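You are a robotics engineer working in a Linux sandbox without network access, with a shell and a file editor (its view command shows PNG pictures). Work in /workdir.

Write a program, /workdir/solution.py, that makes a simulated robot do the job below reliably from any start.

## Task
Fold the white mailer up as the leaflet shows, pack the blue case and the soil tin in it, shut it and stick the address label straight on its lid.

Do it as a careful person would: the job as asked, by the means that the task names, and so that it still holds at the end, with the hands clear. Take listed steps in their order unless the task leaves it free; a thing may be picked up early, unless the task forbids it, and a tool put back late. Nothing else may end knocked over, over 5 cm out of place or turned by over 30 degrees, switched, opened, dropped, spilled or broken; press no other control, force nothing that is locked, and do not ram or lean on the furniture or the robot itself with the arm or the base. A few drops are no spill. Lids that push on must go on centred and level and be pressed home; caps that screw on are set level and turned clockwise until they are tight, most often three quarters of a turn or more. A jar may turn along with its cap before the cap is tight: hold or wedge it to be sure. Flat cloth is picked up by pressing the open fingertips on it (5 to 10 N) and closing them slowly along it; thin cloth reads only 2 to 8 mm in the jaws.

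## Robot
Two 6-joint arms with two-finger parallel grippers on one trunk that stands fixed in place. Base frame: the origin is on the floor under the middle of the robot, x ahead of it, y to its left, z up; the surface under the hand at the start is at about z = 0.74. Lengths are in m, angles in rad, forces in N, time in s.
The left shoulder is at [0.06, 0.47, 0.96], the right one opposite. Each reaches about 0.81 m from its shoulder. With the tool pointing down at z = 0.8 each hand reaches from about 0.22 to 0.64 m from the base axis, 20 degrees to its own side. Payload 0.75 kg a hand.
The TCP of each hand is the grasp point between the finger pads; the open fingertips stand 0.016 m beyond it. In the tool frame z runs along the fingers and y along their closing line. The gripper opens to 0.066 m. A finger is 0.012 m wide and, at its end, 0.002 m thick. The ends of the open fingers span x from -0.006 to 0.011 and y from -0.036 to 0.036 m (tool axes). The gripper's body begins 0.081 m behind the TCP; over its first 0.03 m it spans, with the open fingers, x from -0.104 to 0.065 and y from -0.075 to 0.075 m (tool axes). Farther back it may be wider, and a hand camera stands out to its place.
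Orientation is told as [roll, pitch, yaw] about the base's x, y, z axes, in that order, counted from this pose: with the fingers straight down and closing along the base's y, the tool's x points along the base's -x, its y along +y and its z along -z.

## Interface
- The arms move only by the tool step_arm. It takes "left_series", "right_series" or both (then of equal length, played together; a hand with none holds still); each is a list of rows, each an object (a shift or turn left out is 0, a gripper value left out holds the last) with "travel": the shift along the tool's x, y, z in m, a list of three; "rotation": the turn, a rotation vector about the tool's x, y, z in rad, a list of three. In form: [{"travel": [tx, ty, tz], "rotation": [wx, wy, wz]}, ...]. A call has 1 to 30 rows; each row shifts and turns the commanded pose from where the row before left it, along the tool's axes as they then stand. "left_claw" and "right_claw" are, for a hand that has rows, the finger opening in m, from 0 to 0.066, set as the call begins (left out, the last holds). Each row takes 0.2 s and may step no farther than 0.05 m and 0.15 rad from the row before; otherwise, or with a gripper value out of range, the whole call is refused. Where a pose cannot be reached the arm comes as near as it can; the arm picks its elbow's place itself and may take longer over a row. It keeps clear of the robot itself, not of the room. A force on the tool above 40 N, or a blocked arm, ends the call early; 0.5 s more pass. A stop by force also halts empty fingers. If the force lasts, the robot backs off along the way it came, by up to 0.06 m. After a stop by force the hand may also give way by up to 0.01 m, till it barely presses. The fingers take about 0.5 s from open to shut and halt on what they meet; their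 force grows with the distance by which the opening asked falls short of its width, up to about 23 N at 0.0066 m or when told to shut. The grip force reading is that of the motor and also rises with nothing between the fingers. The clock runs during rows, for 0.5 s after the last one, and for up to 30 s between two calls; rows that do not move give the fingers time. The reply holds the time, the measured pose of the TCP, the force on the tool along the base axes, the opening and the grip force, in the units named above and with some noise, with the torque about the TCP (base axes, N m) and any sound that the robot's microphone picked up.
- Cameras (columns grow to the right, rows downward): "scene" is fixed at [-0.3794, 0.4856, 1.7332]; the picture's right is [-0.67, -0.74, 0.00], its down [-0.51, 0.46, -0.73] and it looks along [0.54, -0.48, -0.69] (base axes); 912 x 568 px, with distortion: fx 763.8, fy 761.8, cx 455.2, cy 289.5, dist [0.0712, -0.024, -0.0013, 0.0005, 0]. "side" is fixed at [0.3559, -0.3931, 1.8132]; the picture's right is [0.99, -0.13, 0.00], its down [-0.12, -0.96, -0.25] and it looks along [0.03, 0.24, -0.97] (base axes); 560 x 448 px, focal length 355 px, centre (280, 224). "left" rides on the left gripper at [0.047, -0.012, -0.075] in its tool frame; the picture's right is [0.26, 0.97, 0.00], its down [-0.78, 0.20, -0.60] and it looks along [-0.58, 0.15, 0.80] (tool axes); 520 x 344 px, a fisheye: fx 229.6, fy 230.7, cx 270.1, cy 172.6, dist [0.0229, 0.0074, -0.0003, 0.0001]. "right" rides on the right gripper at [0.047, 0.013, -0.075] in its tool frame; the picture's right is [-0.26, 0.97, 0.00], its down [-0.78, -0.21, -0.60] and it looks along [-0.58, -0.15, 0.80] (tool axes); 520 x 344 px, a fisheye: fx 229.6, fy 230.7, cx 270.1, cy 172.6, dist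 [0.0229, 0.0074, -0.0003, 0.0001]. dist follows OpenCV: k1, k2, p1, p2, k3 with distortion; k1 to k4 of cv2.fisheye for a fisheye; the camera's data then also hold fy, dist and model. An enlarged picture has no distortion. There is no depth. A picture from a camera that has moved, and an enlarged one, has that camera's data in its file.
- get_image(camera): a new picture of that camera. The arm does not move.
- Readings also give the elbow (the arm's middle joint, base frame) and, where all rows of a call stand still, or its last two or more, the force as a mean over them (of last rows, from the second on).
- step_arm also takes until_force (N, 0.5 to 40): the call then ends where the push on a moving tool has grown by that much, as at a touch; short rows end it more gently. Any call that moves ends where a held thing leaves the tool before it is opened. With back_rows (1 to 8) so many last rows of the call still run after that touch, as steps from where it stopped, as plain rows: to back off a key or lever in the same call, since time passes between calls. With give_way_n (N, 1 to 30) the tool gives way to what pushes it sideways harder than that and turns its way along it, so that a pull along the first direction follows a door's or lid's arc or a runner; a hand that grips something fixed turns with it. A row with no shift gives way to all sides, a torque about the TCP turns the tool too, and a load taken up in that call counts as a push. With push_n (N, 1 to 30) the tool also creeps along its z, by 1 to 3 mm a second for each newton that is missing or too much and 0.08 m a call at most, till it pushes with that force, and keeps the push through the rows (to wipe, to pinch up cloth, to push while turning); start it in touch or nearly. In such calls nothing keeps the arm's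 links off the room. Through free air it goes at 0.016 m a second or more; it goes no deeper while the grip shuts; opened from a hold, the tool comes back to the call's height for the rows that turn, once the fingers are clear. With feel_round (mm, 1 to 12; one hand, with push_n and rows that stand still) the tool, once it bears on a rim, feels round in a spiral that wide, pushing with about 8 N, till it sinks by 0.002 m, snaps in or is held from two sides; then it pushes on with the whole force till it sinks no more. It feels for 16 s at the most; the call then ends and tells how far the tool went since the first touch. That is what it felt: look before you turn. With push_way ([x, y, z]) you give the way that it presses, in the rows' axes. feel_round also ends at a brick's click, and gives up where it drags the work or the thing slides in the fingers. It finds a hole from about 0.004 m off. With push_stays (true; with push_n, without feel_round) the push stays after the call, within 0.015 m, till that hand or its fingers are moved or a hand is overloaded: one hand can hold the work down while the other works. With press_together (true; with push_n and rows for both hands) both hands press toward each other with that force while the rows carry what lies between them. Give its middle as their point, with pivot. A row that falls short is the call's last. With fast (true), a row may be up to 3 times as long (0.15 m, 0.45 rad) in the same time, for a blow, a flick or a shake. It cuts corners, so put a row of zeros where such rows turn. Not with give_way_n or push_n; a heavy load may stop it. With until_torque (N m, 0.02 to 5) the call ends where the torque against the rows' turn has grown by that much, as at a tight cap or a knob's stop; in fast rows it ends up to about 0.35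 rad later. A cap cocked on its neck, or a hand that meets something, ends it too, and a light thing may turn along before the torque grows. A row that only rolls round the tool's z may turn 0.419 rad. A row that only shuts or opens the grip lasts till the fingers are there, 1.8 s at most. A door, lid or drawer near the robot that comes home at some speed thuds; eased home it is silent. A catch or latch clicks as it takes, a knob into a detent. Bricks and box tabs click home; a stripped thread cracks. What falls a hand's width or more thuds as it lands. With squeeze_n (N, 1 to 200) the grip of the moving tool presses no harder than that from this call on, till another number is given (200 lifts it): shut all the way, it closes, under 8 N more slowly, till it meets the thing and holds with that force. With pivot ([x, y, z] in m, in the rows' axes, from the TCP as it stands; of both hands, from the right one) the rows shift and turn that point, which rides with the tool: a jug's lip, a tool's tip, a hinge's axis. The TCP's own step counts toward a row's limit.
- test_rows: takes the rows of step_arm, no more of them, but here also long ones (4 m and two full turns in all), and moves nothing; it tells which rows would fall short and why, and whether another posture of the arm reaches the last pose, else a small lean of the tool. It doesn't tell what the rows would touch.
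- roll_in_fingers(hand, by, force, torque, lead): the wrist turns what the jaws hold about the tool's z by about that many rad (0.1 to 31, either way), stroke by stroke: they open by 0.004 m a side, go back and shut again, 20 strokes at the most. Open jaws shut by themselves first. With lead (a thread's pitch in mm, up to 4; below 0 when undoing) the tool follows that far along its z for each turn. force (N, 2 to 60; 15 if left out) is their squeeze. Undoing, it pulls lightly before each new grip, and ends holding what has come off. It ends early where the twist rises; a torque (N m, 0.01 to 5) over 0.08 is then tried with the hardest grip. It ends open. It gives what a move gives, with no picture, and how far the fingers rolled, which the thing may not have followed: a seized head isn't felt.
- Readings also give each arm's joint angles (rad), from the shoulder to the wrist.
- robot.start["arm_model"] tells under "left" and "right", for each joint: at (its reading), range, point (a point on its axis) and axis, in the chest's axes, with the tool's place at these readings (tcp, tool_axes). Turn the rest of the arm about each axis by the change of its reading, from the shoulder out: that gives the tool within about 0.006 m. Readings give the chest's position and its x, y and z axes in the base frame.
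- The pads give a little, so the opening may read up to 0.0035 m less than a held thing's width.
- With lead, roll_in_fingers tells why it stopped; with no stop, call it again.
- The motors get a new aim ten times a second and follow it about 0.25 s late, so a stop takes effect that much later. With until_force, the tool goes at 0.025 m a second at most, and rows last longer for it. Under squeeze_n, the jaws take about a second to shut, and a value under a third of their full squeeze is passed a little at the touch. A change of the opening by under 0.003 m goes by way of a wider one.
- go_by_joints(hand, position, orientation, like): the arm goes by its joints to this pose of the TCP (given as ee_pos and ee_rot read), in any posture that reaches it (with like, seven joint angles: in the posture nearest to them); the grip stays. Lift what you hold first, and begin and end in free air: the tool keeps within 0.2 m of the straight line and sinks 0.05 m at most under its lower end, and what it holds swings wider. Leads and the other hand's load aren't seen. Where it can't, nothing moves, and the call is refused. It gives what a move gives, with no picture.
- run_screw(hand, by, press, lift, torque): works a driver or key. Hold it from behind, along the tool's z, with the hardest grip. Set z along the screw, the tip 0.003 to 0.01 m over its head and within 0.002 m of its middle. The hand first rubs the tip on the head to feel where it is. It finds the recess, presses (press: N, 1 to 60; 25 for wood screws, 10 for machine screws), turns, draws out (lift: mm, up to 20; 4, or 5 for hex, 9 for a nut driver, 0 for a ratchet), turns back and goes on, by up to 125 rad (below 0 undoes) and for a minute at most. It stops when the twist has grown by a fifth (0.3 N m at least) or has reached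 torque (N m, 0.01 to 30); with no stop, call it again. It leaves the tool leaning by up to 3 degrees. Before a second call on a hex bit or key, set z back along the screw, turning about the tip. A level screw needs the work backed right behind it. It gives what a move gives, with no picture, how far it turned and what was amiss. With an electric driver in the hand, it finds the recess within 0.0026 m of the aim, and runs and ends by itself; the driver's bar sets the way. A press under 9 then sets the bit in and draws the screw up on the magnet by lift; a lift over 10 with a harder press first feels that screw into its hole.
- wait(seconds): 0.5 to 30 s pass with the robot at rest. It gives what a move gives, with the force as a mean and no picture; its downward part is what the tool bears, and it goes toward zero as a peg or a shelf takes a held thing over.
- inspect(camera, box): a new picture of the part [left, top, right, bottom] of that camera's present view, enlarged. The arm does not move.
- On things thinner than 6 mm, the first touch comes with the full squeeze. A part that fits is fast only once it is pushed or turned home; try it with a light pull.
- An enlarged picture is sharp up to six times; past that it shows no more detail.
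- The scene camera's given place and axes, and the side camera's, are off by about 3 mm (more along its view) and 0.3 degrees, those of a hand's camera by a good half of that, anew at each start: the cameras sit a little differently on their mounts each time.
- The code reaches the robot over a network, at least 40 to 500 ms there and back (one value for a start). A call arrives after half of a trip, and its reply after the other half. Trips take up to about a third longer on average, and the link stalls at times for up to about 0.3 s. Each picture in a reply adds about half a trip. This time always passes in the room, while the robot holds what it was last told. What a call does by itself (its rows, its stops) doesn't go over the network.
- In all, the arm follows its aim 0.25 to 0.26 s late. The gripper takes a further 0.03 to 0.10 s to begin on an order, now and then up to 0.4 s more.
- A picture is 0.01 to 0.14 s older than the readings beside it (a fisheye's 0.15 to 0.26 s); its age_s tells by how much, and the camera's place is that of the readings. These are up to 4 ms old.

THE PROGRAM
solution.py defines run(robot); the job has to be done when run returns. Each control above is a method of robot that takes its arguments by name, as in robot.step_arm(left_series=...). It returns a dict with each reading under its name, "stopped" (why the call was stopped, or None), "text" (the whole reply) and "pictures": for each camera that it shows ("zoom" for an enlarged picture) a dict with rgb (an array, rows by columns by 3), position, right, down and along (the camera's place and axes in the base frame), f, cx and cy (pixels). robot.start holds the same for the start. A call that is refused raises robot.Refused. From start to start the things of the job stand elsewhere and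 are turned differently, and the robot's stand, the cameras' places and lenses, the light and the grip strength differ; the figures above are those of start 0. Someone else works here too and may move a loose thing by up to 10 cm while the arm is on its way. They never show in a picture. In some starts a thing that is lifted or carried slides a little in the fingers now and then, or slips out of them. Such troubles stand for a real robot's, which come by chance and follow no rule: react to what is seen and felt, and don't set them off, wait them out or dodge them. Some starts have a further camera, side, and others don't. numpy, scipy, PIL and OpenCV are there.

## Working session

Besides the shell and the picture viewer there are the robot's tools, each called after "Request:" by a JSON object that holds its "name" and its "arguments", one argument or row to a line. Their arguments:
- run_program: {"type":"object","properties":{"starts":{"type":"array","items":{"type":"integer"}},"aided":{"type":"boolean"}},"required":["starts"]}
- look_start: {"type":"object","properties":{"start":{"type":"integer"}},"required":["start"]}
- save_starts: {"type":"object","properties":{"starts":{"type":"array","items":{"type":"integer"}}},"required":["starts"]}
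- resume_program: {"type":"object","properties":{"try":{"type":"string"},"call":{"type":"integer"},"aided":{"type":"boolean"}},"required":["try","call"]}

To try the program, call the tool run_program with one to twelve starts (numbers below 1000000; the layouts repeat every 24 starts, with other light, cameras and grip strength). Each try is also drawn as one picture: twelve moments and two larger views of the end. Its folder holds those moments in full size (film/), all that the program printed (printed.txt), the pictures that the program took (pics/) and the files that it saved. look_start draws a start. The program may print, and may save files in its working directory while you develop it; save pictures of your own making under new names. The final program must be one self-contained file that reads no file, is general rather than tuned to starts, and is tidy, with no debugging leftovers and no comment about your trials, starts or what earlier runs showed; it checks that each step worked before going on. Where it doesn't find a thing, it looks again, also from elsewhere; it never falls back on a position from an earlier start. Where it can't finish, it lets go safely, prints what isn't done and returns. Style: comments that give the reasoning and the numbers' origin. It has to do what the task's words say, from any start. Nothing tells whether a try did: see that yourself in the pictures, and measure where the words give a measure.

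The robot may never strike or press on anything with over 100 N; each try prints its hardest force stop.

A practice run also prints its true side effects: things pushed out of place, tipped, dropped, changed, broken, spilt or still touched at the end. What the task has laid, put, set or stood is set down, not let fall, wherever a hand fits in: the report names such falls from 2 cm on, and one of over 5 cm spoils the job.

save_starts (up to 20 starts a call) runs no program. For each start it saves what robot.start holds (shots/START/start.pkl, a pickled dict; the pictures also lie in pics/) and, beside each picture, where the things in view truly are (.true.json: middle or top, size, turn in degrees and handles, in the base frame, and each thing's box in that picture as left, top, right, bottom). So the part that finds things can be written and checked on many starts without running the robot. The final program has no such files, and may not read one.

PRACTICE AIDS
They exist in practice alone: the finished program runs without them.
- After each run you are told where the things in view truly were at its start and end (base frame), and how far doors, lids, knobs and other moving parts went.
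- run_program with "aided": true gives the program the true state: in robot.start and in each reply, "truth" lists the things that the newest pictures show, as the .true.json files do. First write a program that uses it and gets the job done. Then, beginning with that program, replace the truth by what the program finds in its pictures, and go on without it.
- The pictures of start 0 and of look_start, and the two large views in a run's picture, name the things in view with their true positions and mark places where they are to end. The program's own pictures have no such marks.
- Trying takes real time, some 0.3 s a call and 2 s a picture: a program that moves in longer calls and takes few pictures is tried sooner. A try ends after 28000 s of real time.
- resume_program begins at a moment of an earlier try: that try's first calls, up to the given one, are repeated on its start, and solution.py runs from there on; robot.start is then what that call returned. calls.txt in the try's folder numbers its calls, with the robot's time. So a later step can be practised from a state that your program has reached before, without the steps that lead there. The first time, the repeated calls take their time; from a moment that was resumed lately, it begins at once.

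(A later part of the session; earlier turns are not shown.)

```bash
cd /workdir/dev; cat arm.py bot.py
```

```text
import numpy as np
from scipy.spatial.transform import Rotation

HANDS = ("left", "right")
DOWN = np.diag([-1.0, 1.0, -1.0])      # tool axes at roll = pitch = yaw = 0
JOINTS = [0, 1, 3, 4, 5, 6]            # the third reading belongs to no joint
TIP = np.array([2.5, 0.0, 16.0])       # middle of the fingertips in the tool frame, mm


def turn(w):
    """Rotation matrix of a rotation vector."""
    a = float(np.sqrt(w[0] * w[0] + w[1] * w[1] + w[2] * w[2]))
    if a < 1e-12:
        return np.eye(3)
    K = np.array([[0, -w[2], w[1]], [w[2], 0, -w[0]], [-w[1], w[0], 0]]) / a
    return np.eye(3) + np.sin(a) * K + (1 - np.cos(a)) * K @ K


def rotvec(R):
    return Rotation.from_matrix(R).as_rotvec()


def rx(deg): return turn([np.radians(deg), 0, 0])
def ry(deg): return turn([0, np.radians(deg), 0])
def rz(deg): return turn([0, 0, np.radians(deg)])


def lean(az, tilt, spin=0.0):
    """Tool axes: fingers `tilt` degrees off straight down toward azimuth `az`."""
    return rz(az) @ ry(-tilt) @ DOWN @ rz(spin)


class Arm:
    """Kinematics of one arm in mm, with its joint offsets and its friction."""

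    def __init__(self, start, hand):
        m = start["arm_model"][hand]
        chest = 1e3 * np.array(start["chest position"])
        self.hand = hand
        self.at = np.array(m["at"])[JOINTS]
        self.range = np.array(m["range"])[JOINTS]
        self.axis = np.array(m["axis"])[JOINTS]
        self.axis /= np.linalg.norm(self.axis, axis=1)[:, None]
        self.point = 1e3 * np.array(m["point"])[JOINTS] + chest
        self.tcp = 1e3 * np.array(m["tcp"]) + chest
        U, _, V = np.linalg.svd(np.array(m["tool_axes"]).T)
        self.axes = U @ V
        self.offset = np.zeros(6)
        self.lag_up = -np.array([6, 10, 7, 4, 3, 4]) * 1e-3
        self.lag_down = np.array([6, 11, 12, 4, 3, 4]) * 1e-3
        self.read(start)
        self.aim = self.told
        self.lead = np.zeros(6)
        self.goal = self.q.copy()
        self.claw = self.gap

    def fk(self, q, jacobian=False):
        R, t, axes, points = np.eye(3), np.zeros(3), [], []
        for a, c, d in zip(self.axis, self.point, q - self.at):
            Q = turn(a * d)
            axes.append(R @ a)
            points.append(R @ c + t)
            t, R = t + R @ (c - Q @ c), R @ Q
        p, R = R @ self.tcp + t, R @ self.axes
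        if not jacobian:
            return p, R
        axes = np.array(axes)
        return p, R, np.r_[np.cross(axes, p - np.array(points)).T, 200 * axes.T]

    def ik(self, p, R, q):
        """Joints near q for a pose, and by how many mm they miss it."""
        q = np.array(q, float)
        for _ in range(40):
            p1, R1, J = self.fk(q, True)
            e = np.r_[p - p1, 200 * rotvec(R @ R1.T)]
            if np.abs(e).max() < 0.01:
                break
            step = np.linalg.solve(J.T @ J + 4 * np.eye(6), J.T @ e)
            q += step * min(1.0, 0.3 / np.abs(step).max())
            q = np.clip(q, self.range[:, 0] + 0.01, self.range[:, 1] - 0.01)
        return q, float(np.linalg.norm(e))

    def read(self, reply):
        h = self.hand
        self.told = (1e3 * np.array(reply[h + "_ee_pos"]),
                     Rotation.from_euler("xyz", reply[h + "_ee_rot"]).as_matrix() @ DOWN)
        self.q = self.ik(*self.told, np.array(reply[h + "_joint angles"])[JOINTS])[0]
        self.gap = 1e3 * reply[h + "_finger_gap"]
        self.force = np.array(reply[h + "_wrist_force"])

    def pose(self):
        return self.fk(self.q + self.offset)

    def wanted(self):
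        return self.fk(self.goal + self.offset)
import sys; sys.path.insert(0,'/workdir/dev')
from arm import *
import pickle, time, cv2
from util import project
import geo,os
from scipy.spatial import cKDTree
np.set_printoptions(suppress=True,linewidth=200,precision=1)
STIFF=np.array([80,200,190,20,100,50.])
class Bot:
    def __init__(s,robot,state=None):
        s.r=robot; s.last=robot.start; s.calls=0
        if state:
            s.__dict__.update(state)
            for a in s.arm.values(): a.read(robot.start)
        else:
            s.arm={h:Arm(robot.start,h) for h in HANDS}
            s.cams={k:{a:b for a,b in v.items() if a!='rgb'} for k,v in robot.start['pictures'].items()}
            s.o=np.zeros(3); s.Rb=np.eye(3)
        s.pics=[]; s.st0=pickle.load(open('/workdir/shots/14/start.pkl','rb'))
    def save(s,name):
        pickle.dump({k:v for k,v in s.__dict__.items() if k not in('r','pics','last','st0')},open(name+'.pkl','wb'))
    def frame(s,x,y,yaw): s.o=np.array([x,y,740.]); s.Rb=rz(yaw)
    def reframe(s,say=False):
        T={t['name']:t for t in s.last['truth']};m=T['white mailer'];P=[(0,0)];W=[m['centre'][:2]]
        for n,p in(('left outer wall',(-93,0)),('right outer wall',(93,0)),('front wall',(0,-59)),('back wall',(0,59))):
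            if 'white mailer '+n in T: P.append(p);W.append(T['white mailer '+n]['pivot'][:2])
        P=np.array(P)@[1,1j];W=np.array(W)@[1e3,1e3j]
        e=((W-W.mean())*np.conj(P-P.mean())).sum()+4000*np.exp(1j*np.radians(m['yaw']));e/=abs(e);o=W.mean()-e*P.mean()
        s.frame(o.real,o.imag,np.degrees(np.angle(e)))
        if say: print(f'frame {o.real:.1f} {o.imag:.1f} {np.degrees(np.angle(e)):.1f}')
    def tip(s,h,pt=TIP,wanted=False):
        p,R=s.arm[h].wanted() if wanted else s.arm[h].pose()
        return s.Rb.T@(p+R@pt-s.o),s.Rb.T@R
    def line(s,h,keys,pt,step,rstep):
        p,R=s.tip(h,pt,True); out=[]
        for k in keys:
            q,Q=(k if isinstance(k,tuple) and len(k)==2 else (k,R)); q=np.array(q,float)
            w=rotvec(R.T@Q); n=max(1,int(np.ceil(max(np.linalg.norm(q-p)/step,np.linalg.norm(w)/rstep)-1e-6)))
            out+=[(p+(q-p)*i/n,R@turn(w*i/n)) for i in range(1,n+1)]; p,R=q,Q
        return out
    def go(s,step=30,rstep=.11,hold=0,claw={},pt={},learn=False,kw={},push={},ramp=False,**t):
        for h,a in s.arm.items(): a.push0=getattr(a,'push',np.zeros(3)).copy() if ramp else None
        for h,F in push.items(): s.arm[h].push=s.Rb@np.array(F,float)
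        paths={}
        for h,keys in t.items():
            if not isinstance(keys,list): keys=[keys]
            k=np.array(pt.get(h,TIP),float)
            paths[h]=[(s.o+s.Rb@(p-R@k),s.Rb@R) for p,R in s.line(h,keys,k,step,rstep)]
        n=max(len(v) for v in paths.values())
        Q={}
        for h,v in paths.items():
            a=s.arm[h]; q=a.goal+a.offset; L=[q]
            for p,R in v:
                q,miss=a.ik(p,R,q); L.append(q)
                if miss>1: print('MISS',h,round(miss),s.Rb.T@(p-s.o)); raise SystemExit
            L=np.array(L)-a.offset
            u=np.linspace(0,len(v),n+1)[1:]
            L=np.array([np.interp(u,np.arange(len(L)),L[:,j]) for j in range(6)]).T
            Q[h]=np.r_[L,[L[-1]]*hold] if hold else L
        s.check(Q,claw)
        s.play(Q,claw,learn,kw); s.save(f'c{s.calls}')
    def solve(s,h,p,R):
        a=s.arm[h]; w=p-195*R[:,2]; d=w-a.point[0]; az=np.arctan2(d[1],d[0])
        q=np.array([a.at[0]+0,.3,1.2,0,1.3,0.]); keep=a.range.copy(); a.range=keep.copy(); a.range[5]=[-9,9]
        d0=a.point[4]-a.point[0]; q[0]=a.at[0]+(az-np.arctan2(d0[1],d0[0]))*a.axis[0][2]
        R1=a.fk(q)[1]; M=R1.T@R; q[5]=np.arctan2(M[1,0]-M[0,1],M[0,0]+M[1,1])*np.sign(a.axis[5]@a.axes[:,2])
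        q,miss=a.ik(p,R,q); a.range=keep; q[5]=(q[5]+np.pi)%(2*np.pi)-np.pi
        if miss>1 or abs(q[5])>3.02: print('MISS fly',h,round(miss),np.degrees(q)); raise SystemExit
        return q-a.offset
    def fly(s,claw={},pt={},**t):
        G={h:s.solve(h,s.o+s.Rb@(np.array(p,float)-R@np.array(pt.get(h,TIP),float)),s.Rb@R) for h,(p,R) in t.items()}
        n=1
        for h,q in G.items():
            a=s.arm[h]; a.push=np.zeros(3); P=[a.fk(a.goal+(q-a.goal)*u) for u in np.linspace(0,1,9)]
            n=max(n,int(np.ceil(8*max(max(np.linalg.norm(A[0]-B[0])/42,np.linalg.norm(rotvec(A[1].T@B[1]))/.135) for A,B in zip(P,P[1:])))))
        Q={h:np.linspace(s.arm[h].goal,q,n+1)[1:] for h,q in G.items()}
        s.check(Q,claw); s.play(Q,claw); s.save(f'c{s.calls}')
    def check(s,Q,claw):
        n=len(next(iter(Q.values()))); hh=tb=1e3
        for i in range(n):
            C={}
            for h,a in s.arm.items():
                C[h]=geo.cloud(*a.fk((Q[h][i] if h in Q else a.q)+a.offset),claw.get(h,a.claw))
                tb=min(tb,C[h][:sum(len(v) for v in geo.BODY.values()),2].min()-740)
            hh=min(hh,cKDTree(C['left']).query(C['right'],distance_upper_bound=30)[0].min())
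        if hh<12 or tb<6: print(f'  !! hands {hh:.0f} table {tb:.0f}')
        if hh<5 or tb<0: raise SystemExit
    def play(s,Q,claw={},learn=False,kw={}):
        rows={};info={}
        for h,L in Q.items():
            a=s.arm[h]; at=a.q.copy(); lead=a.lead.copy(); aims=[]; way=np.zeros(6)
            F1=getattr(a,'push',np.zeros(3)); F0=getattr(a,'push0',None); F0=F1 if F0 is None else F0; a.push0=None
            for i,q in enumerate(L):
                F=F0+(F1-F0)*(i+1)/len(L); d=q-at; up=d>7e-4; dn=d<-7e-4
                lead=np.where(up,-a.lag_up,np.where(dn,-a.lag_down,lead))
                way=np.where(up,np.maximum(way,0)+d,np.where(dn,np.minimum(way,0)+d,way))
                at=np.where(up|dn,q,at); aims.append(a.fk(q+lead+a.fk(q,True)[2][:3].T@F/1e3/STIFF))
            rows[h]=aims; a.lead=lead; a.goal=L[-1].copy(); info[h]=way
        # split rows that are too long
        cur={h:s.arm[h].aim for h in Q}; out={h:[] for h in Q}
        for i in range(len(next(iter(rows.values())))):
            m=1
            for h in Q:
                p,R=cur[h];q,T=rows[h][i]; m=max(m,int(np.ceil(max(np.linalg.norm(q-p)/49,np.linalg.norm(rotvec(R.T@T))/.148))))
            for h in Q:
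                p,R=cur[h];q,T=rows[h][i]; w=rotvec(R.T@T)/m
                for k in range(m):
                    out[h].append({'travel':((R@turn(w*k)).T@(q-p)/m/1e3).tolist(),'rotation':w.tolist()})
                cur[h]=rows[h][i]
        n=len(next(iter(out.values())))
        for i in range(0,n,30):
            args=dict(kw)
            for h in Q:
                args[h+'_series']=out[h][i:i+30]
                if h in claw: args[h+'_claw']=claw[h]/1e3; s.arm[h].claw=claw[h]
            s.last=s.r.step_arm(**args); s.calls+=1
            for a in s.arm.values(): a.read(s.last)
            if s.last['stopped']:
                print('STOP',s.last['stopped'])
                for h in Q: a=s.arm[h]; a.aim=a.told; a.goal=a.q.copy(); a.lead[:]=0
                if 'held thing' in s.last['stopped']:
                    import re; k=int(re.search(r'row (\d+)',s.last['stopped'])[1])+i
                    k=min(int(k*len(next(iter(Q.values())))/n),len(next(iter(Q.values())))-1)
                    return s.play({h:L[k:] for h,L in Q.items()},claw,learn,kw)
                if 'until_force' not in kw: s.show('stopped'); raise SystemExit
                return
            for l in s.last['text'].split('\n'):
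                if not l.startswith(('t:','left_','right_','chest','left joints','right joints')): print('   >>',l)
                if 'out of reach' in l: s.show('short'); raise SystemExit
        for h in Q:
            a=s.arm[h]; a.aim=cur[h]
            if learn:
                e=a.q-(a.goal+a.lead); w=info[h]
                a.lag_up=np.where(w>.01,.5*a.lag_up+.5*e,a.lag_up); a.lag_down=np.where(w<-.01,.5*a.lag_down+.5*e,a.lag_down)
    def show(s,tag='',hs=HANDS,pt={}):
        o=f'{s.calls} t{s.last["t"]} {tag}'
        for h in hs:
            k=np.array(pt.get(h,TIP),float);p=s.tip(h,k)[0]
            o+=f' | {h[0]} {p.round().astype(int)} e{(p-s.tip(h,k,True)[0]).round().astype(int)} F{(s.Rb.T@s.arm[h].force).round().astype(int)} g{s.arm[h].gap:.1f}'
        print((o+' ||'+s.truth()).replace('  ',' ').replace('[ ','['))
    def truth(s):
        o=''
        for t in s.last.get('truth',[]):
            n=t['name']
            if n=='white mailer':
                o+=f' box{(s.Rb.T@(1e3*np.array(t["centre"])-s.o)).round().astype(int)}{t["yaw"]:.0f}'+(f' tilt{t["tilt"]}' if t['tilt'] else '')
            elif 'now' in t and abs(t['now'])>.5: o+=' '+''.join(w[0] for w in n.split()[2:]).upper()+f'={t["now"]:.0f}'
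        return o
    def snap(s,cam='scene',at=(0,30,40),size=260):
        if cam in HANDS:
            r=s.r.get_image(camera=cam); im=r['pictures'][cam]['rgb']
        else:
            c=s.cams[cam]; P=(s.o+s.Rb@np.array(at,float))/1e3; u=project(c,P); k=c['f']*size/1e3/np.linalg.norm(P-c['position'])
            r=s.r.inspect(camera=cam,box=[int(max(0,u[0]-k)),int(max(0,u[1]-k*.62)),int(u[0]+k),int(u[1]+k*.62)]); im=r['pictures']['zoom']['rgb']
        s.calls+=1; s.add(im); s.save(f'c{s.calls}')
    def add(s,im):
        im=cv2.resize(im,(512,322),interpolation=cv2.INTER_AREA).copy(); cv2.putText(im,str(s.calls),(3,14),0,.5,(255,255,0)); s.pics.append(im)
        P=s.pics+[np.zeros_like(im)]*(-len(s.pics)%3)
        cv2.imwrite('/workdir/snap.png',np.vstack([np.hstack(P[i:i+3]) for i in range(0,len(P),3)])[...,::-1])
def start14(robot):
    b=Bot(robot); b.frame(324,5,-89.2)
    b.arm['left'].offset=np.radians([1.04,.9,-1.23,-3.68,1.57,-2.31]); b.arm['right'].offset=np.radians([-1.16,-.34,.47,3.25,-.28,.74])
    return b
def fing(sg,gap): return np.array([2.5,sg*(gap/2+1),16.])

def arc(c,u,r,a0,a1,n=None):
    n=n or int(abs(a1-a0)/12)+1
    return [np.array(c)+r*(np.cos(a)*np.array(u)+np.sin(a)*np.array([0,0,1])) for a in np.radians(np.linspace(a0,a1,n+1))[1:]]
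def resume(robot,run,name):
    import glob
    if isinstance(name,int): name=f'c{name}'
    return Bot(robot,pickle.load(open(glob.glob(f'/workdir/runs/{run}_*/{name}.pkl')[0],'rb')))
def handzoom(b,h,pt,half=45):
    c=b.cams[h]; a=b.arm[h]; p,R=Arm(b.st0,h).told
    u=project(c,(p+R@pt)/1e3)
    r=b.r.inspect(camera=h,box=[int(u[0]-half),int(u[1]-half),int(u[0]+half),int(u[1]+half)]); b.calls+=1
    b.add(r['pictures']['zoom']['rgb'][100:420])

def tool(z,y,big=None):
    """tool axes from finger direction z and (about) closing line y; big: side the big mount should be on"""
    z=np.array(z,float);z/=np.linalg.norm(z);y=np.array(y,float);y=y-z*(y@z);y/=np.linalg.norm(y);x=np.cross(y,z)
    if big is not None and x@big>0: x,y=-x,-y
    return np.c_[x,y,z]
def dirv(az,tilt): return lean(az,tilt)[:,2]
def tipof(R,toward,gap): return fing(1 if R[:,1]@np.array(toward,float)>0 else -1,gap)
X,Y,Z=np.eye(3)
def ang(b,name):
    v=[t['now'] for t in b.last['truth'] if t['name']=='white mailer '+name]
    return v[0] if v else np.nan

def pinch(b,h,at,out,angle,big,release=True,shut=53,twist=0):
    out=np.array(out,float);ax=np.cross(out,Z);H=[h]
    R0=turn(-ax*np.radians(2.4))@tool(-Z,out,big)
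    hi={h:tipof(R0,-out,66)};p=np.array(at,float)-out*62.5+(3.7 if h=='right' else 2.8)*Z
    b.go(**{h:[(p+40*Z,R0)]},claw={h:66},pt=hi,push={h:(0,0,0)})
    b.go(**{h:p+4*Z},pt=hi,step=12)
    b.go(**{h:p},pt=hi,step=2,push={h:(0,0,-11)},hold=1)
    hi={h:tipof(R0,-out,57)}
    b.go(**{h:p},pt=hi,step=2,claw={h:shut},hold=2)
    R1=turn(ax*np.radians(angle))@turn(out*np.radians(twist))@R0
    b.go(**{h:(p,R1)},pt=hi,rstep=.1); b.show('up',H,hi)
    if release: unpinch(b,h)
def unpinch(b,h):
    p,R=b.tip(h,TIP,True)
    b.go(**{h:p+3*Z},push={h:(0,0,0)},claw={h:min(66,b.arm[h].gap+8)},hold=1)
    b.go(**{h:p+3*Z-40*R[:,2]+10*Z},step=15)
def wall(th,r,off=0,x=0): return np.array([x,59,1.5])+rx(th)@[0,r,-off]
def both(b,h,out,tag):
    g=b.arm[h].gap;R=b.tip(h)[1]
    print(b.calls,tag,'in',b.tip(h,tipof(R,-out,g))[0],'edge',b.tip(h,tipof(R,out,g))[0],'g',round(g,1),'F',b.arm[h].force[2],b.truth())
def eargrip(th,phi,beta,r=16,y=30,sg=1):
    """tip place and tool axes for a grip on the right back ear: wall angle th, ear angle phi, tool beta degrees up the wall"""
    W=rx(th);E=W@ry(-phi);b_=np.radians(beta)
    p=np.array([90,59,1.5])+E@[r,y,0]
    return p,tool(-E@[np.cos(b_),np.sin(b_),0],E@Z,big=sg*E@Y)
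```

```bash
cd /workdir/dev; cat B.py L.py fold.py seq.py
```

```text
from L import *
def M(t,k=.62): return k*np.radians(9+.42*t)
def overfold(b,h,n,big,toward,tw=0,to=168,dwell=1,t1=14,k=.28,down=13,rest=88,share=.6):
    c,out,L=FLAP(n); o=OTHER[h]; r=43; Rr=lambda t:upright(out,big,t,tw,toward); R=Rr(10); b.skip=(n,)
    lo={h:corner(R,out,50)}; e=c+out*(L+7); e[2]=ZT[h]-1.5
    b.go(**{h:[(e+65*Z,R),e+8*Z]},claw={h:50},pt=lo,push={h:(0,0,0)}); b.go(**{h:e},pt=lo,step=4,hold=1)
    def mv(P,t,g,f=1,**kw):
        a=np.radians(t); F=f*M(t,k)/r*1e3*(Z*np.cos(a)-out*np.sin(a)); lo={h:corner(R,out,g)}
        b.go(**{h:P,o:stay(b,o)},pt=lo,claw={h:g},push={h:F,o:-share*F*[1,1,0]-down*Z},ramp=True,**kw); b.show(f'{n}{t}',pt=lo)
    U=lambda t:c+out*(L*np.cos(np.radians(t))-9)+Z*max(ZT[h]-3,L*np.sin(np.radians(t))-11)
    mv([U(t) for t in (10,20,30,40,50)],50,50,step=9)
    mv([U(60)]+arc(c,out,r,63,90),90,50,step=9)
    P=arc(c,out,r,90,130); mv([P[0]]+[(p,Rr(10+(t1-10)*(i+1)/len(P))) for i,p in enumerate(P)],130,26,step=12)
    mv(arc(c,out,r,130,to),to,26,step=12,hold=5*dwell)
    P=arc(c,out,r+2,to,80); mv(P,80,26,f=0,step=15)
    b.go(**{h:P[-1]+30*Z+12*out},pt={h:corner(R,out,26)},step=20); setA(b,**{n:rest}); b.skip=(); b.show('rest')
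def swing(b,h,to=150,r=42,z=36,dwell=3):
    s=SG[h]; n=h[0].upper()+'FE'; b.skip=(n,)
    def P(f,up=0):
        Q=rz(s*f); return P3(b,h,s*90,-62,z+up)+Q@[s*r,0,0],Q@tool(-Z,Y,s*X)
    b.fly(**{h:P(0,45)},claw={h:30}); b.go(**{h:P(0)},step=15)
    b.go(**{h:P(0)},claw={h:0},hold=3); b.show('gripped',[h])
    for F in ((15,30,45),(60,75,90),(105,120,135,to)):
        b.go(**{h:[P(f) for f in F]},step=15,rstep=.14,hold=0 if F[-1]<to else 5*dwell); b.show('swung',[h])
    b.go(**{h:[P(f) for f in np.linspace(to,88,5)[1:]]},rstep=.14); setA(b,**{n:85})
    b.go(**{h:P(88)},claw={h:20},hold=1); b.go(**{h:P(88,55)}); b.skip=(); b.show('ear')
def stage1(b):
    parks(b); lift(b,'right','RBE',Y,-Y,0,12); b.reframe()
    lift(b,'right','RIW',Y,-Y); b.reframe(); park(b,'right')
    lift(b,'left','LBE',Y,-Y,0,12); b.reframe(); lift(b,'left','LIW',Y,-Y); b.reframe(); park(b,'left')
    for h in ('right','left'):
        o=OTHER[h]; press(b,o,-SG[h]*72,20,22,flip=180); b.reframe()
        fold(b,h,h[0].upper()+'BE',Y,-Y,0,to=165,rest=85); park(b,h); unhold(b,o); park(b,o)
    drag(b,378,0,-90); parks(b); b.show('stage1')
def floor(b,h,x,y,F=12,gap=10):
    R=lean(90+90*SG[h],27,180); b.fly(**{h:((x+SG[h]*45,y,110),R)}); hold(b,h,(x,y),90+90*SG[h],27,180,gap=gap,F=F,up=75); b.reframe()
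def leave(b,h): unhold(b,h,up=100); p,R=b.tip(h,TIP,True); b.go(**{h:(SG[h]*170,0,130)})
def stage2(b):
    b.fly(left=((-40,-80,120),tool(-Z,Y,-X)))
    lift(b,'left','FW',-X,-X); b.reframe(); b.go(left=(-70,-90,100))
    floor(b,'right',40,16,13)
    overfold(b,'left','FW',-X,-X,12); b.reframe()
    swing(b,'left'); b.go(left=(-170,-20,130)); leave(b,'right')
    floor(b,'left',-32,5); swing(b,'right'); b.go(right=(170,-20,130)); leave(b,'left'); b.show('stage2')
def earp(b,h,th,phi,r=38,e=40):
    s=SG[h]; W=rx(th)@ry(-s*phi)
    return P3(b,h,s*90,59,1.5)+W@[s*e,r,0]
def stage3(b,to=92,phi=112,k=.35):
    h,o='left','right'; R=pose(1,17,10); p=P3(b,o,32,0,3.5)
    b.fly(right=(p+[20,-20,95],R),claw={o:0}); b.go(right=p+8*Z); b.go(right=p,step=4,push={o:(0,0,-13)},hold=1); b.reframe(); b.show('holder')
    crank2(b)
def Rt(t,f=83): return rx(t)@ry(f-90)@rx(-t)@pose(-1,0,min(-8+t,22+(t-30)*.1))
def crank2(b,to=86,phi=95):
    h,o='left','right'; b.skip=('LBE',)
    def F(t):
        ps=np.radians(t+45); return .25/.054*np.array([0,-np.sin(ps),np.cos(ps)])
    b.fly(left=((-120,60,120),Rt(0))); grip(b,h,earp(b,h,0,83,39,38),Rt(0),N=200,back=50)
    for T in ((6,12),(21,30),(40,50,60),(70,80,90)):
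        f=F(T[-1]); setA(b,BW=T[0]-10)
        if T[0]==40: b.go(left=stay(b,h),claw={h:0},kw={'squeeze_n':11},hold=2); b.show('soft',[h])
        b.go(**{h:[(earp(b,h,t,83,38,37),Rt(t)) for t in T],o:stay(b,o)},step=6,push={h:f,o:-.7*f*[0,1,0]-13*Z},ramp=True); b.show('crank')
    setA(b,BW=to); t=90
    for i in range(3):
        if hasattr(b,'dry'): break
        e=to-ang(b,'back wall')
        if abs(e)<1.5: break
        t+=e; b.go(left=earp(b,h,t,83,38,37),step=4,hold=1); b.show('trim',[h])
    b.go(left=stay(b,h),claw={h:0},kw={'squeeze_n':200},hold=2); b.show('firm',[h])
    p=stay(b,o); b.go(right=[p+10*Z,p+[12,-5,66],p+[130,-15,76]],push={o:(0,0,0)}); b.show('alone')
    p,R=b.tip(h,TIP,True); c=np.array([-90,59,0])
    b.go(left=[(c+rz(f)@(p-c),rz(f)@R) for f in (phi-83,)],push={h:(0,0,-6)},hold=2,ramp=True); b.show('twisted'); b.reframe()
def ears2(b):
    for h in ('left','right'):
        o=OTHER[h]; floor(b,o,SG[o]*25,50,gap=30); swing(b,h); b.fly(**{h:((SG[h]*170,-10,130),lean(90+90*SG[h],20,180))}); leave(b,o)
def pass1(b,h,y=-18):
    s=SG[h];out=s*X;S=h[0].upper();b.skip+=(S+'IW',S+'WT',S+'OW');H=[h];P=lambda *a:[P3(b,h,s*x,y,z) for x,z in a]
    R=pose(s,10,5);lo={h:corner(R,out,50)}
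    b.go(**{h:[(P((223,110))[0],R)]+P((223,9))},claw={h:50},pt=lo,push={h:(0,0,0)})
    b.go(**{h:P((223,1.5))},pt=lo,step=4,hold=1)
    b.go(**{h:P((210,2),(203,18),(194,30),(178,50))},pt=lo,step=9);b.show('r1',H,lo)
    b.go(**{h:P((158,70),(128,90),(96,98))},pt=lo,step=14);b.show('r2',H,lo)
    lo={h:corner(R,out,32)}
    b.go(**{h:[(p,pose(s,20,5)) for p in P((78,97),(62,88),(50,72))]},pt=lo,step=12,claw={h:32},hold=5);b.show('r3',H,lo)
    b.go(**{h:P((70,100),(110,135),(200,140))},pt=lo,step=30);b.show('r4',H,lo)
def pass2(b,h,y=-18):
    s=SG[h];out=s*X;S=h[0].upper();H=[h];P=lambda *a:[P3(b,h,s*x,y,z) for x,z in a]
    R=pose(s,20,5);hi={h:corner(R,-out,66)}
    b.go(**{h:[(P((160,125))[0],R)]+P((155,82))},claw={h:66},pt=hi)
    b.go(**{h:P((120,85),(85,88),(62,84),(50,74))},pt=hi,step=12);b.show('v1',H,hi)
    for gap,o,x,z in((58,18,46,60),(52,12,48,46),(44,5,55,33),(38,0,59,20),(32,0,65,10)):
        R=pose(s,o,5);hi={h:tipof(R,-out,gap)}
        b.go(**{h:(P((x,z))[0],R)},claw={h:gap},pt=hi,step=7);b.show('v',H,hi)
    b.go(**{h:P((87,12))},claw={h:0},step=3,hold=2);b.show('squeezed',H)
    b.go(**{h:P((89,12))},claw={h:16},hold=1)
    b.go(**{h:P((89,72))},step=20); b.go(**{h:P((88,70))},claw={h:3},hold=1)
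    b.go(**{h:P((88,61))},step=3,push={h:(0,0,-8)},hold=2); b.show('press',H)
    b.go(**{h:P((88,80))},push={h:(0,0,0)})
def holdside(b,h,y=-18,F=8):
    s=SG[h]; R=pose(s,0,5); p=P3(b,h,s*89.5,y,38)
    b.go(**{h:[(p+45*Z,R),p]},claw={h:28},step=20)
    b.go(**{h:p},claw={h:0},hold=3); b.go(**{h:p},push={h:(0,0,-F)},hold=1); b.show('holds',[h]); b.reframe()
def unside(b,h):
    p=stay(b,h); b.go(**{h:p},claw={h:28},push={h:(0,0,0)},hold=1); b.go(**{h:[p+45*Z,p+[SG[h]*80,0,90]]})
if __name__=='__main__':
    b=Dry(390,0,-90);parks(b);b.A=dict(RBE=85,LBE=85,RIW=10,LIW=10,FW=82,LFE=85,RFE=85);b.acc=None;stage3(b);pass1(b,'right');pass2(b,'right')
from fold import *
from seq import park,parks
def pose(s,out=0,fwd=0):
    """closing line along X, big mount to the front; body leans outward on side s and forward"""
    return rx(fwd)@ry(s*out)@tool(-Z,X,-Y)
def P3(b,h,x,y,z): return np.array([x,y,z+ZT[h]-3.])
def press(b,h,x,y,out=20,fwd=0,F=9,up=70,flip=0):
    R=pose(SG[h],out,fwd)@rz(flip); p=P3(b,h,x,y,3.5)
    b.go(**{h:[(p+up*Z,R),p+8*Z]},claw={h:0},push={h:(0,0,0)})
    b.go(**{h:p},step=4,push={h:(0,0,-F)},hold=1)
def earpose(b,h,sy,th,beta,r,e):
    s=SG[h];W=rx(sy*th)@ry(s*10)
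    return P3(b,h,s*90,sy*59,1.5)+W@[0,sy*r,e],W@rx(sy*beta)@pose(s)
def wait(b,t):
    if not hasattr(b,'dry'): b.last=b.r.wait(seconds=t); b.calls+=1; b.save(f'c{b.calls}')
def grip(b,h,p,R,gap=36,N=14,back=50):
    b.fly(**{h:(p-back*R[:,2],R)},claw={h:gap}); b.go(**{h:p},step=15)
    b.go(**{h:p},claw={h:0},hold=4,kw={'squeeze_n':N}); b.show('gripped',[h])
def swing(b,h,sy,t0,t1,*g):
    n='BW' if sy>0 else 'FW'; b.skip=[x+n[0]+'E' for x in 'LR']+[n,'L','TF','LLW','RLW']*(sy>0)
    b.go(**{h:[earpose(b,h,sy,t,*g) for t in np.linspace(t0,t1,7)[1:]]},step=8); b.show('swing',[h]); b.skip=b.skip[:2]
    if hasattr(b,'dry'): b.A[n]=t1; b.go(**{h:earpose(b,h,sy,t1,*g)}); b.show('   end')
G1=(-12,25,40);G2=(-60,36,30)
def away(b,h,y=0): b.fly(**{h:((SG[h]*150,y,135),pose(SG[h],8))})
def letgo(b,h,back=60,gap=30):
    p,R=b.tip(h,TIP,True)
    b.go(**{h:p},claw={h:gap},hold=2,push={h:(0,0,0)},kw={'squeeze_n':200}); b.go(**{h:p-back*R[:,2]},step=20); b.skip=()
def setA(b,**k):
    if hasattr(b,'dry'): b.A.update(k)
def ears(b):
    parks(b)
    for h in ('right','left'):
        S=h[0].upper(); s=SG[h]; o=OTHER[h]
        lift(b,h,S+'BE',Y,-Y,0,12); b.reframe()
        lift(b,h,S+'FE',Y,-Y); b.reframe()
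        lift(b,h,S+'IW',Y,-Y); b.reframe(); park(b,h)
    for h in ('right','left'):
        S=h[0].upper(); s=SG[h]; o=OTHER[h]
        press(b,o,-s*72,0,22,flip=180); b.reframe()
        fold(b,h,S+'FE',Y,-Y,0,to=155,rest=80)
        fold(b,h,S+'BE',Y,-Y,0,to=155,rest=80); park(b,h)
        unhold(b,o); park(b,o); b.show('ears')
def earpt(b,h,sy,th,r=38,e=38,more=0):
    W=rx(sy*th)@ry(SG[h]*10); v=np.array([0,sy*r,e]); v=v*(1+more/np.linalg.norm(v))
    return P3(b,h,SG[h]*90,sy*59,1.5)+W@v
def stay(b,h): return b.tip(h,TIP,True)[0]
def crank(b,h,sy,f0,f1,to=92,dwell=0,out=12,down=12):
    s=SG[h]; o=OTHER[h]; n='BW' if sy>0 else 'FW'; b.skip=(h[0].upper()+n[0]+'E',)
    Rt=lambda t:pose(s,out,f0+(f1-f0)*t/to)
    def F(t,el=None):
        ps=np.radians(t+45); return (0.62*np.radians(el if el is not None else 9+.39*t)+.04)/.054*np.array([0,-sy*np.sin(ps),np.cos(ps)])
    def to_(T,f):
        if hasattr(b,'dry'): b.A[n]=T[0]-10
        b.go(**{h:[(earpt(b,h,sy,t,more=1.5),Rt(t)) for t in T],o:stay(b,o)},step=6,push={h:f,o:-.7*f*[0,1,0]-down*Z},ramp=True)
        if hasattr(b,'dry'): b.show('sweep'); b.A[n]=T[-1]; b.go(**{h:earpt(b,h,sy,T[-1])})
        b.show('crank')
    grip(b,h,earpt(b,h,sy,0),Rt(0),N=11,back=50)
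    for T in ((6,12),(22,32),(42,52,62),(72,82,to)): to_(T,F(T[-1]))
    if dwell: wait(b,dwell); b.show('dwelt',[h])
    to_((80,68,58),np.zeros(3)); setA(b,**{n:58})
    letgo(b,h); b.show('cranked')
def walls(b):
    b.fly(left=((-150,0,135),pose(-1,8)),right=((100,-20,135),lean(180,27,180)))
    hold(b,'right',(8,-26),180,27,180,gap=16,F=12); b.reframe()
    crank(b,'left',1,0,30,dwell=10); b.reframe()
    crank(b,'left',-1,0,0,to=85); b.reframe()
def holdfront(b):
    R=ry(-15)@tool(-Z,Y,-X); h='left'; k={h:tipof(R,-Y,50)}; b.skip=('FW',)
    b.fly(left=((-75,-80,110),R),claw={h:50}); b.go(left=[P3(b,h,-68,-110,70),P3(b,h,-58,-105,33)],pt=k,step=15)
    b.go(left=P3(b,h,-58,-72,36),pt=k,step=8); b.show('pushed',[h])
    for g,y in((30,-65),(12,-61)): b.go(left=P3(b,h,-58,y+g/2-3,36),claw={h:g},hold=1,step=6)
    b.go(left=P3(b,h,-58,-60,36),claw={h:0},hold=3);setA(b,FW=88)
    b.go(left=P3(b,h,-58,-60,36),push={h:(0,2.5,-6)},hold=1); b.show('front held')
    unhold(b,'right',up=100); b.show('let go'); b.reframe()
def raise1(b,h,y=-15):
    s=SG[h];out=s*X;S=h[0].upper();b.skip=(S+'IW',S+'WT',S+'OW');H=[h];P=lambda *a:[P3(b,h,s*x,y,z) for x,z in a]
    R=pose(s,10);lo={h:corner(R,out,50)}
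    b.go(**{h:[(P((223,110))[0],R)]+P((223,9))},claw={h:50},pt=lo,push={h:(0,0,0)})
    b.go(**{h:P((223,1.5))},pt=lo,step=4,hold=1)
    b.go(**{h:P((213,2),(205,18),(196,30),(180,52))},pt=lo,step=9);b.show('r1',H,lo)
    b.go(**{h:P((160,72),(130,92),(96,100))},pt=lo,step=12);b.show('r2',H,lo)
    b.go(**{h:[(p,pose(s,20)) for p in P((80,98),(65,90),(55,78))]},pt=lo,step=12);b.show('r3',H,lo)
    b.go(**{h:P((80,110),(120,140),(200,140))},pt=lo,step=25);b.show('r4',H,lo)
def roll(b,h,y=-15):
    s=SG[h];out=s*X;S=h[0].upper();H=[h];P=lambda *a:[P3(b,h,s*x,y,z) for x,z in a]
    R=pose(s,12);hi={h:corner(R,-out,66)}
    b.go(**{h:[(P((185,135))[0],R)]+P((180,80))},claw={h:66},pt=hi)
    b.go(**{h:[(p,pose(s,o)) for p,o in zip(P((140,85),(100,98),(75,98),(55,85)),(15,22,25,25))]},pt=hi,step=12);b.show('v1',H,hi)
def vee(b,h,y=-15):
    s=SG[h];out=s*X;S=h[0].upper();H=[h];P=lambda *a:[P3(b,h,s*x,y,z) for x,z in a]
    for gap,o,x,z in((60,20,46,68),(54,12,46,52),(46,5,52,38),(35,0,61,28),(22,0,73,22)):
        R=pose(s,o);hi={h:tipof(R,-out,gap)}
        b.go(**{h:(P((x,z))[0],R)},claw={h:gap},pt=hi,step=6,hold=1);b.show('v',H,hi)
    b.go(**{h:P((89.5,20))},claw={h:0},step=6,hold=4);b.show('squeezed',H)
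if __name__=='__main__':
    b=Dry(345,5,-90);parks(b);b.A=dict(RFE=80,LFE=80,RBE=80,LBE=80,RIW=10,LIW=10);walls(b);holdfront(b);raise1(b,'right');roll(b,'right');setA(b,BW=88);vee(b,'right')
from bot import *
SG={'right':1,'left':-1}; OTHER={'right':'left','left':'right'}
class Dry(Bot):
    """no robot: prints clearances of every move"""
    def __init__(s,x,y,yaw):
        class R: start=pickle.load(open('/workdir/shots/14/start.pkl','rb'))
        Bot.__init__(s,R); s.frame(x,y,yaw); s.A={}; s.dry=True; s.acc=None
    def save(s,n): pass
    def reframe(s,*a): pass
    def check(s,Q,claw): pass
    def snap(s,*a,**k): pass
    def play(s,Q,claw={},learn=False,kw={}):
        if s.acc is None: s.acc=dict(hh=99,el=180,w5=180,w6=0,x=999,hit={})
        c=s.acc
        for h,g in claw.items(): s.arm[h].claw=s.arm[h].gap=g
        for i in range(len(next(iter(Q.values())))):
            C={}
            for h,a in s.arm.items():
                if h in Q: a.q=Q[h][i].copy(); a.goal=a.q.copy()
                p,R=s.tip(h,np.zeros(3)); C[h]=geo.cloud(p,R,a.claw)
                if h in Q and hasattr(s,'sweep'): s.sweep.append(C[h])
                if h in Q:
                    d=np.degrees(a.q); c['el']=min(c['el'],d[2]);c['w5']=min(c['w5'],abs(d[4]));c['w6']=max(c['w6'],abs(d[5]),abs(d[3]))
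                    c['x']=min(c['x'],geo.cloud(*a.pose(),a.claw)[:,0].min())
                pn=geo.panels(s.A)
                for k,P in geo.parts(a.claw).items():
                    P=p+P@R.T
                    if k[0]=='f': P=P[((P-p)@R)[:,2]<4]
                    else: c['hit'][h[0]+' low']=min(c['hit'].get(h[0]+' low',999),P[:,2].min())
                    if P[:,2].min()>240: continue
                    for n,x in pn.items():
                        if n in getattr(s,'skip',()): continue
                        d=geo.sdist(x,P).min()
                        if d<5: kk=f'{h[0]} {k}-{n}'; c['hit'][kk]=min(c['hit'].get(kk,9),d)
            c['hh']=min(c['hh'],cKDTree(C['left']).query(C['right'],distance_upper_bound=99)[0].min())
    def show(s,tag='',*a,**k):
        if s.acc: c=s.acc; print(tag,' '.join(f'{k}={v:.0f}' for k,v in c.items() if k!='hit'),'|',', '.join(f'{k} {v:.0f}' for k,v in c['hit'].items() if 'low' not in k or v<45))
        s.acc=None
def corner(R,toward,gap):
    """lower corner of the fingertip that lies toward a direction"""
    p=tipof(R,toward,gap); p[0]=2.5-6*np.clip(R[2,0]/.1,-1,1); return p
def FLAP(n):
    s=1 if n[0]=='R' else -1
    if n=='FW': return np.array([-42,-59,1.5]),-Y,58.3
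    if n=='TF': return np.array([48,231.5,1.5]),Y,53.
    x,y,L={'FE':(90,-82,56.3),'BE':(90,82,56.3),'IW':(158,0,58.),'LW':(82.5,183,50.)}[n[1:]]
    return np.array([s*x,y,1.5]),s*X,L
ZT={'right':3.7,'left':2.8}
def upright(out,big,tilt=0,twist=0,toward=None):
    """closing line along out; tilt>0: body leans outward; twist: body leans along the hinge toward `toward`"""
    ax=np.cross(out,Z); w=np.cross(Z,toward)*np.radians(twist) if twist else np.zeros(3)
    return turn(-ax*np.radians(tilt))@turn(w)@tool(-Z,out,big)
def lift(b,h,n,*a):
    for dt in(0,-.7,.7,-1.4):
        if lift1(b,h,n,*a,dt=dt): return
        b.reframe()
    raise SystemExit
def lift1(b,h,n,big,toward,tw0=0,tw1=0,angle=36,dt=0):
    c,out,L=FLAP(n); gap=min(66,L+11); t0=np.degrees(2.8/(gap+2))+dt; H=[h]
    R0=upright(out,big,t0,tw0,toward); hi={h:corner(R0,-out,gap)}; p=c+out*(L-gap+3); p[2]=ZT[h]
    b.go(**{h:[(p+65*Z,R0),p+25*Z]},claw={h:gap},pt=hi,push={h:(0,0,0)})
    b.go(**{h:p+4*Z},pt=hi,step=12)
    b.go(**{h:p},pt=hi,step=2,push={h:(0,0,-11)},hold=1)
    hi={h:corner(R0,-out,gap-9)};dry=hasattr(b,'dry')
    b.go(**{h:p},pt=hi,step=2,claw={h:gap-(9 if dry else 26)},hold=4,kw={'squeeze_n':6.5}); g=b.arm[h].gap
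    b.arm[h].claw=g
    b.go(**{h:(p,upright(out,big,t0-angle,tw1,toward))},pt=hi,rstep=.1); b.show(f'up {n} g{g:.1f}',H,hi); ok=b.arm[h].gap>gap-20
    p,R=b.tip(h,TIP,True)
    b.go(**{h:p+3*Z},push={h:(0,0,0)},claw={h:min(66,b.arm[h].gap+8)},hold=1,kw={'squeeze_n':200})
    b.go(**{h:[p+3*Z-25*R[:,2]+10*Z,(p+55*Z,R0)]},step=15)
    if hasattr(b,'dry'): b.A[n]=12
    return ok
def hold(b,h,p,az,tilt,flip=0,gap=40,F=10,up=70):
    R=lean(az,tilt,flip); k={h:corner(R,R[:,1],gap)*[1,0,1]}; p=np.array([*p,ZT[h]])
    b.go(**{h:[(p+up*Z,R),p+8*Z]},claw={h:gap},pt=k,push={h:(0,0,0)})
    b.go(**{h:p},pt=k,step=4,push={h:(0,0,-F)},hold=1)
def unhold(b,h,to=None,up=70):
    p=b.tip(h,TIP,True)[0]
    b.go(**{h:[p+10*Z,p+up*Z]+([to] if to else [])},push={h:(0,0,0)})
def fold(b,h,n,big,toward,tw=0,to=172,dwell=0,t1=25,rest=88):
    c,out,L=FLAP(n); H=[h]; gap=50; r=L-9
    Rr=lambda t:upright(out,big,t,tw,toward); R=Rr(10); lo={h:corner(R,out,gap)}; e=c+out*(L+7); e[2]=ZT[h]-2
    b.skip=(n,)
    b.go(**{h:[(e+65*Z,R),e+8*Z]},claw={h:gap},pt=lo,push={h:(0,0,0)})
    b.go(**{h:e+Z*.5},pt=lo,step=4,hold=1)
    b.go(**{h:[c+out*(L-3)+Z*.5]+arc(c,out,L-4,4,45)+arc(c,out,r,45,80)},pt=lo,step=9)
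    P=arc(c,out,r,80,to); lo={h:corner(R,out,26)}
    b.go(**{h:[P[0],P[0]]+[(p,Rr(10+(t1-10)*(i+1)/len(P))) for i,p in enumerate(P)]},pt=lo,step=12,hold=dwell*5,claw={h:26}); b.show('fold '+n,H,lo)
    P=arc(c,out,r+3,to,80)
    b.go(**{h:P+[P[-1]+25*Z+10*out]},pt=lo,step=20)
    if hasattr(b,'dry'): b.A[n]=rest
    b.skip=()
def drag(b,x,y,yaw):
    for k in range(3):
        y0=np.degrees(np.arctan2(b.Rb[1,0],b.Rb[0,0])); g=1 if hasattr(b,'dry') else 1.25
        if abs(yaw-y0)<2 and np.hypot(x-b.o[0],y-b.o[1])<7: return
        drag1(b,b.o[0]+g*(x-b.o[0]),b.o[1]+g*(y-b.o[1]),y0+g*(yaw-y0))
def drag1(b,x,y,yaw,d=138,F=5):
    y0=np.degrees(np.arctan2(b.Rb[1,0],b.Rb[0,0])); Q=rz(yaw-y0); t=b.Rb.T@(np.array([x,y,740.])-b.o)
    R={h:lean(90+SG[h]*60,10) for h in HANDS}; k={h:corner(R[h],R[h][:,1],24)*[1,0,1] for h in HANDS}
    if abs(yaw-y0)>.1: pass
    p={h:np.array([SG[h]*d,0,ZT[h]]) for h in HANDS}; D={h:Q@p[h]+t-p[h] for h in HANDS}
    b.go(**{h:[(p[h]+75*Z+SG[h]*15*X,R[h]),p[h]+8*Z] for h in HANDS},claw={h:24 for h in HANDS},push={h:(0,0,0) for h in HANDS},pt=k)
    b.go(**p,step=4,push={h:(0,0,-F) for h in HANDS},hold=1,pt=k)
    b.go(**{h:(p[h]+D[h],Q@R[h]) for h in HANDS},step=8,rstep=.06,push={h:D[h]/max(np.linalg.norm(D[h]),5)*3-F*Z for h in HANDS},hold=1,pt=k); b.show('drag',pt=k)
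    b.go(**{h:[p[h]+D[h]+10*Z,p[h]+D[h]+75*Z+SG[h]*15*X] for h in HANDS},push={h:(0,0,0) for h in HANDS},pt=k)
    if hasattr(b,'dry'): b.frame(x,y,yaw)
    b.reframe()
def curl(b,h,dwell=3):
    s=SG[h];out=s*X;n=h[0].upper()+'IW';b.skip=(n,);H=[h]
    R=upright(out,Y,10);lo={h:corner(R,out,50)};P=lambda *a:[np.array([s*x,0,z+ZT[h]-3.]) for x,z in a]
    b.go(**{h:[(P((223,66))[0],R)]+P((223,9))},claw={h:50},pt=lo,push={h:(0,0,0)})
    b.go(**{h:P((223,1.5))},pt=lo,step=4,hold=1)
    b.go(**{h:P((213,2),(205,18),(196,30))},pt=lo,step=9);b.show('c1',H,lo)
    b.go(**{h:[(P((180,26))[0],upright(out,Y,3)),(P((160,20))[0],upright(out,Y,-12))]},pt=lo,step=9,hold=3);b.show('c2',H,lo)
    b.go(**{h:[(P((148,52))[0],upright(out,Y,0))]},pt=lo,step=12);b.show('c2b',H,lo)
    lo={h:corner(R,out,26)};p=P((148,52),(148,52),(124,68),(112,55))
    b.go(**{h:[(q,upright(out,Y,t)) for q,t in zip(p,(0,0,5,10))]},pt=lo,step=12,claw={h:26});b.show('c3',H,lo)
    b.go(**{h:P((108,35),(110,13))},pt=lo,step=12,hold=dwell*5);b.show('c4',H,lo)
    b.go(**{h:P((108,40),(125,75),(150,110))},pt=lo,step=20);b.show('c5',H,lo)
    b.skip=()
from fold import *
def park(b,h,y=20): b.go(**{h:((SG[h]*200,y,140),upright(SG[h]*X,Y,20))},step=45)
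def parks(b,y=20): b.go(**{h:((SG[h]*200,y,140),upright(SG[h]*X,Y,20)) for h in HANDS},step=45)
def part1(b):
    parks(b); drag(b,310,-12,-106); parks(b); b.show('dragged')
    lift(b,'right','TF',-X,X,10,10); b.reframe()
    lift(b,'right','RLW',Y,-Y,10,28,31); b.reframe()
    lift(b,'right','RBE',Y,-Y,0,12); b.reframe(); park(b,'right',100)
    hold(b,'left',(-55,145),0,27,180); b.reframe()
    fold(b,'right','TF',-X,X,28,t1=15,dwell=1)
    fold(b,'right','RLW',Y,-Y,5,dwell=1)
    unhold(b,'left',up=15);hold(b,'left',(-55,88),0,27,180,up=15); b.reframe()
    fold(b,'right','RBE',Y,-Y,0,to=155)
    unhold(b,'left'); park(b,'right'); b.show('end')
def part2(b):
    drag(b,303,-8,-79); park(b,'right'); b.show('dragged')
    lift(b,'left','LLW',Y,-Y,10,28,31); b.reframe()
    lift(b,'left','LBE',Y,-Y,0,12); b.reframe(); park(b,'left',100)
    hold(b,'right',(25,150),180,27,180); b.reframe()
    fold(b,'left','LLW',Y,-Y,0,dwell=1,t1=33)
    unhold(b,'right',up=15);hold(b,'right',(27,85),180,27,180,up=15); b.reframe()
    fold(b,'left','LBE',Y,-Y,0,to=155)
    unhold(b,'right'); park(b,'right'); b.show('end')
def part3(b):
    drag(b,350,-15,-90); parks(b);b.show('dragged')
    for h,S,x in(('right','R',-55),('left','L',27)):
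        s=SG[h];o=OTHER[h]
        lift(b,h,S+'FE',Y,-Y); b.reframe()
        lift(b,h,S+'IW',Y,-Y); b.reframe(); park(b,h)
        hold(b,o,(x,-86),90-s*90,27,180); b.reframe()
        fold(b,h,S+'FE',Y,-Y,0,to=155);park(b,h)
        unhold(b,o,up=15);hold(b,o,(x if s>0 else 45,0),90-s*90,27,180,up=15); b.reframe()
        curl(b,h)
        unhold(b,o);park(b,h);park(b,o)
if __name__=='__main__':
    b=Dry(324,5,-89);part1(b);part2(b);part3(b)
```

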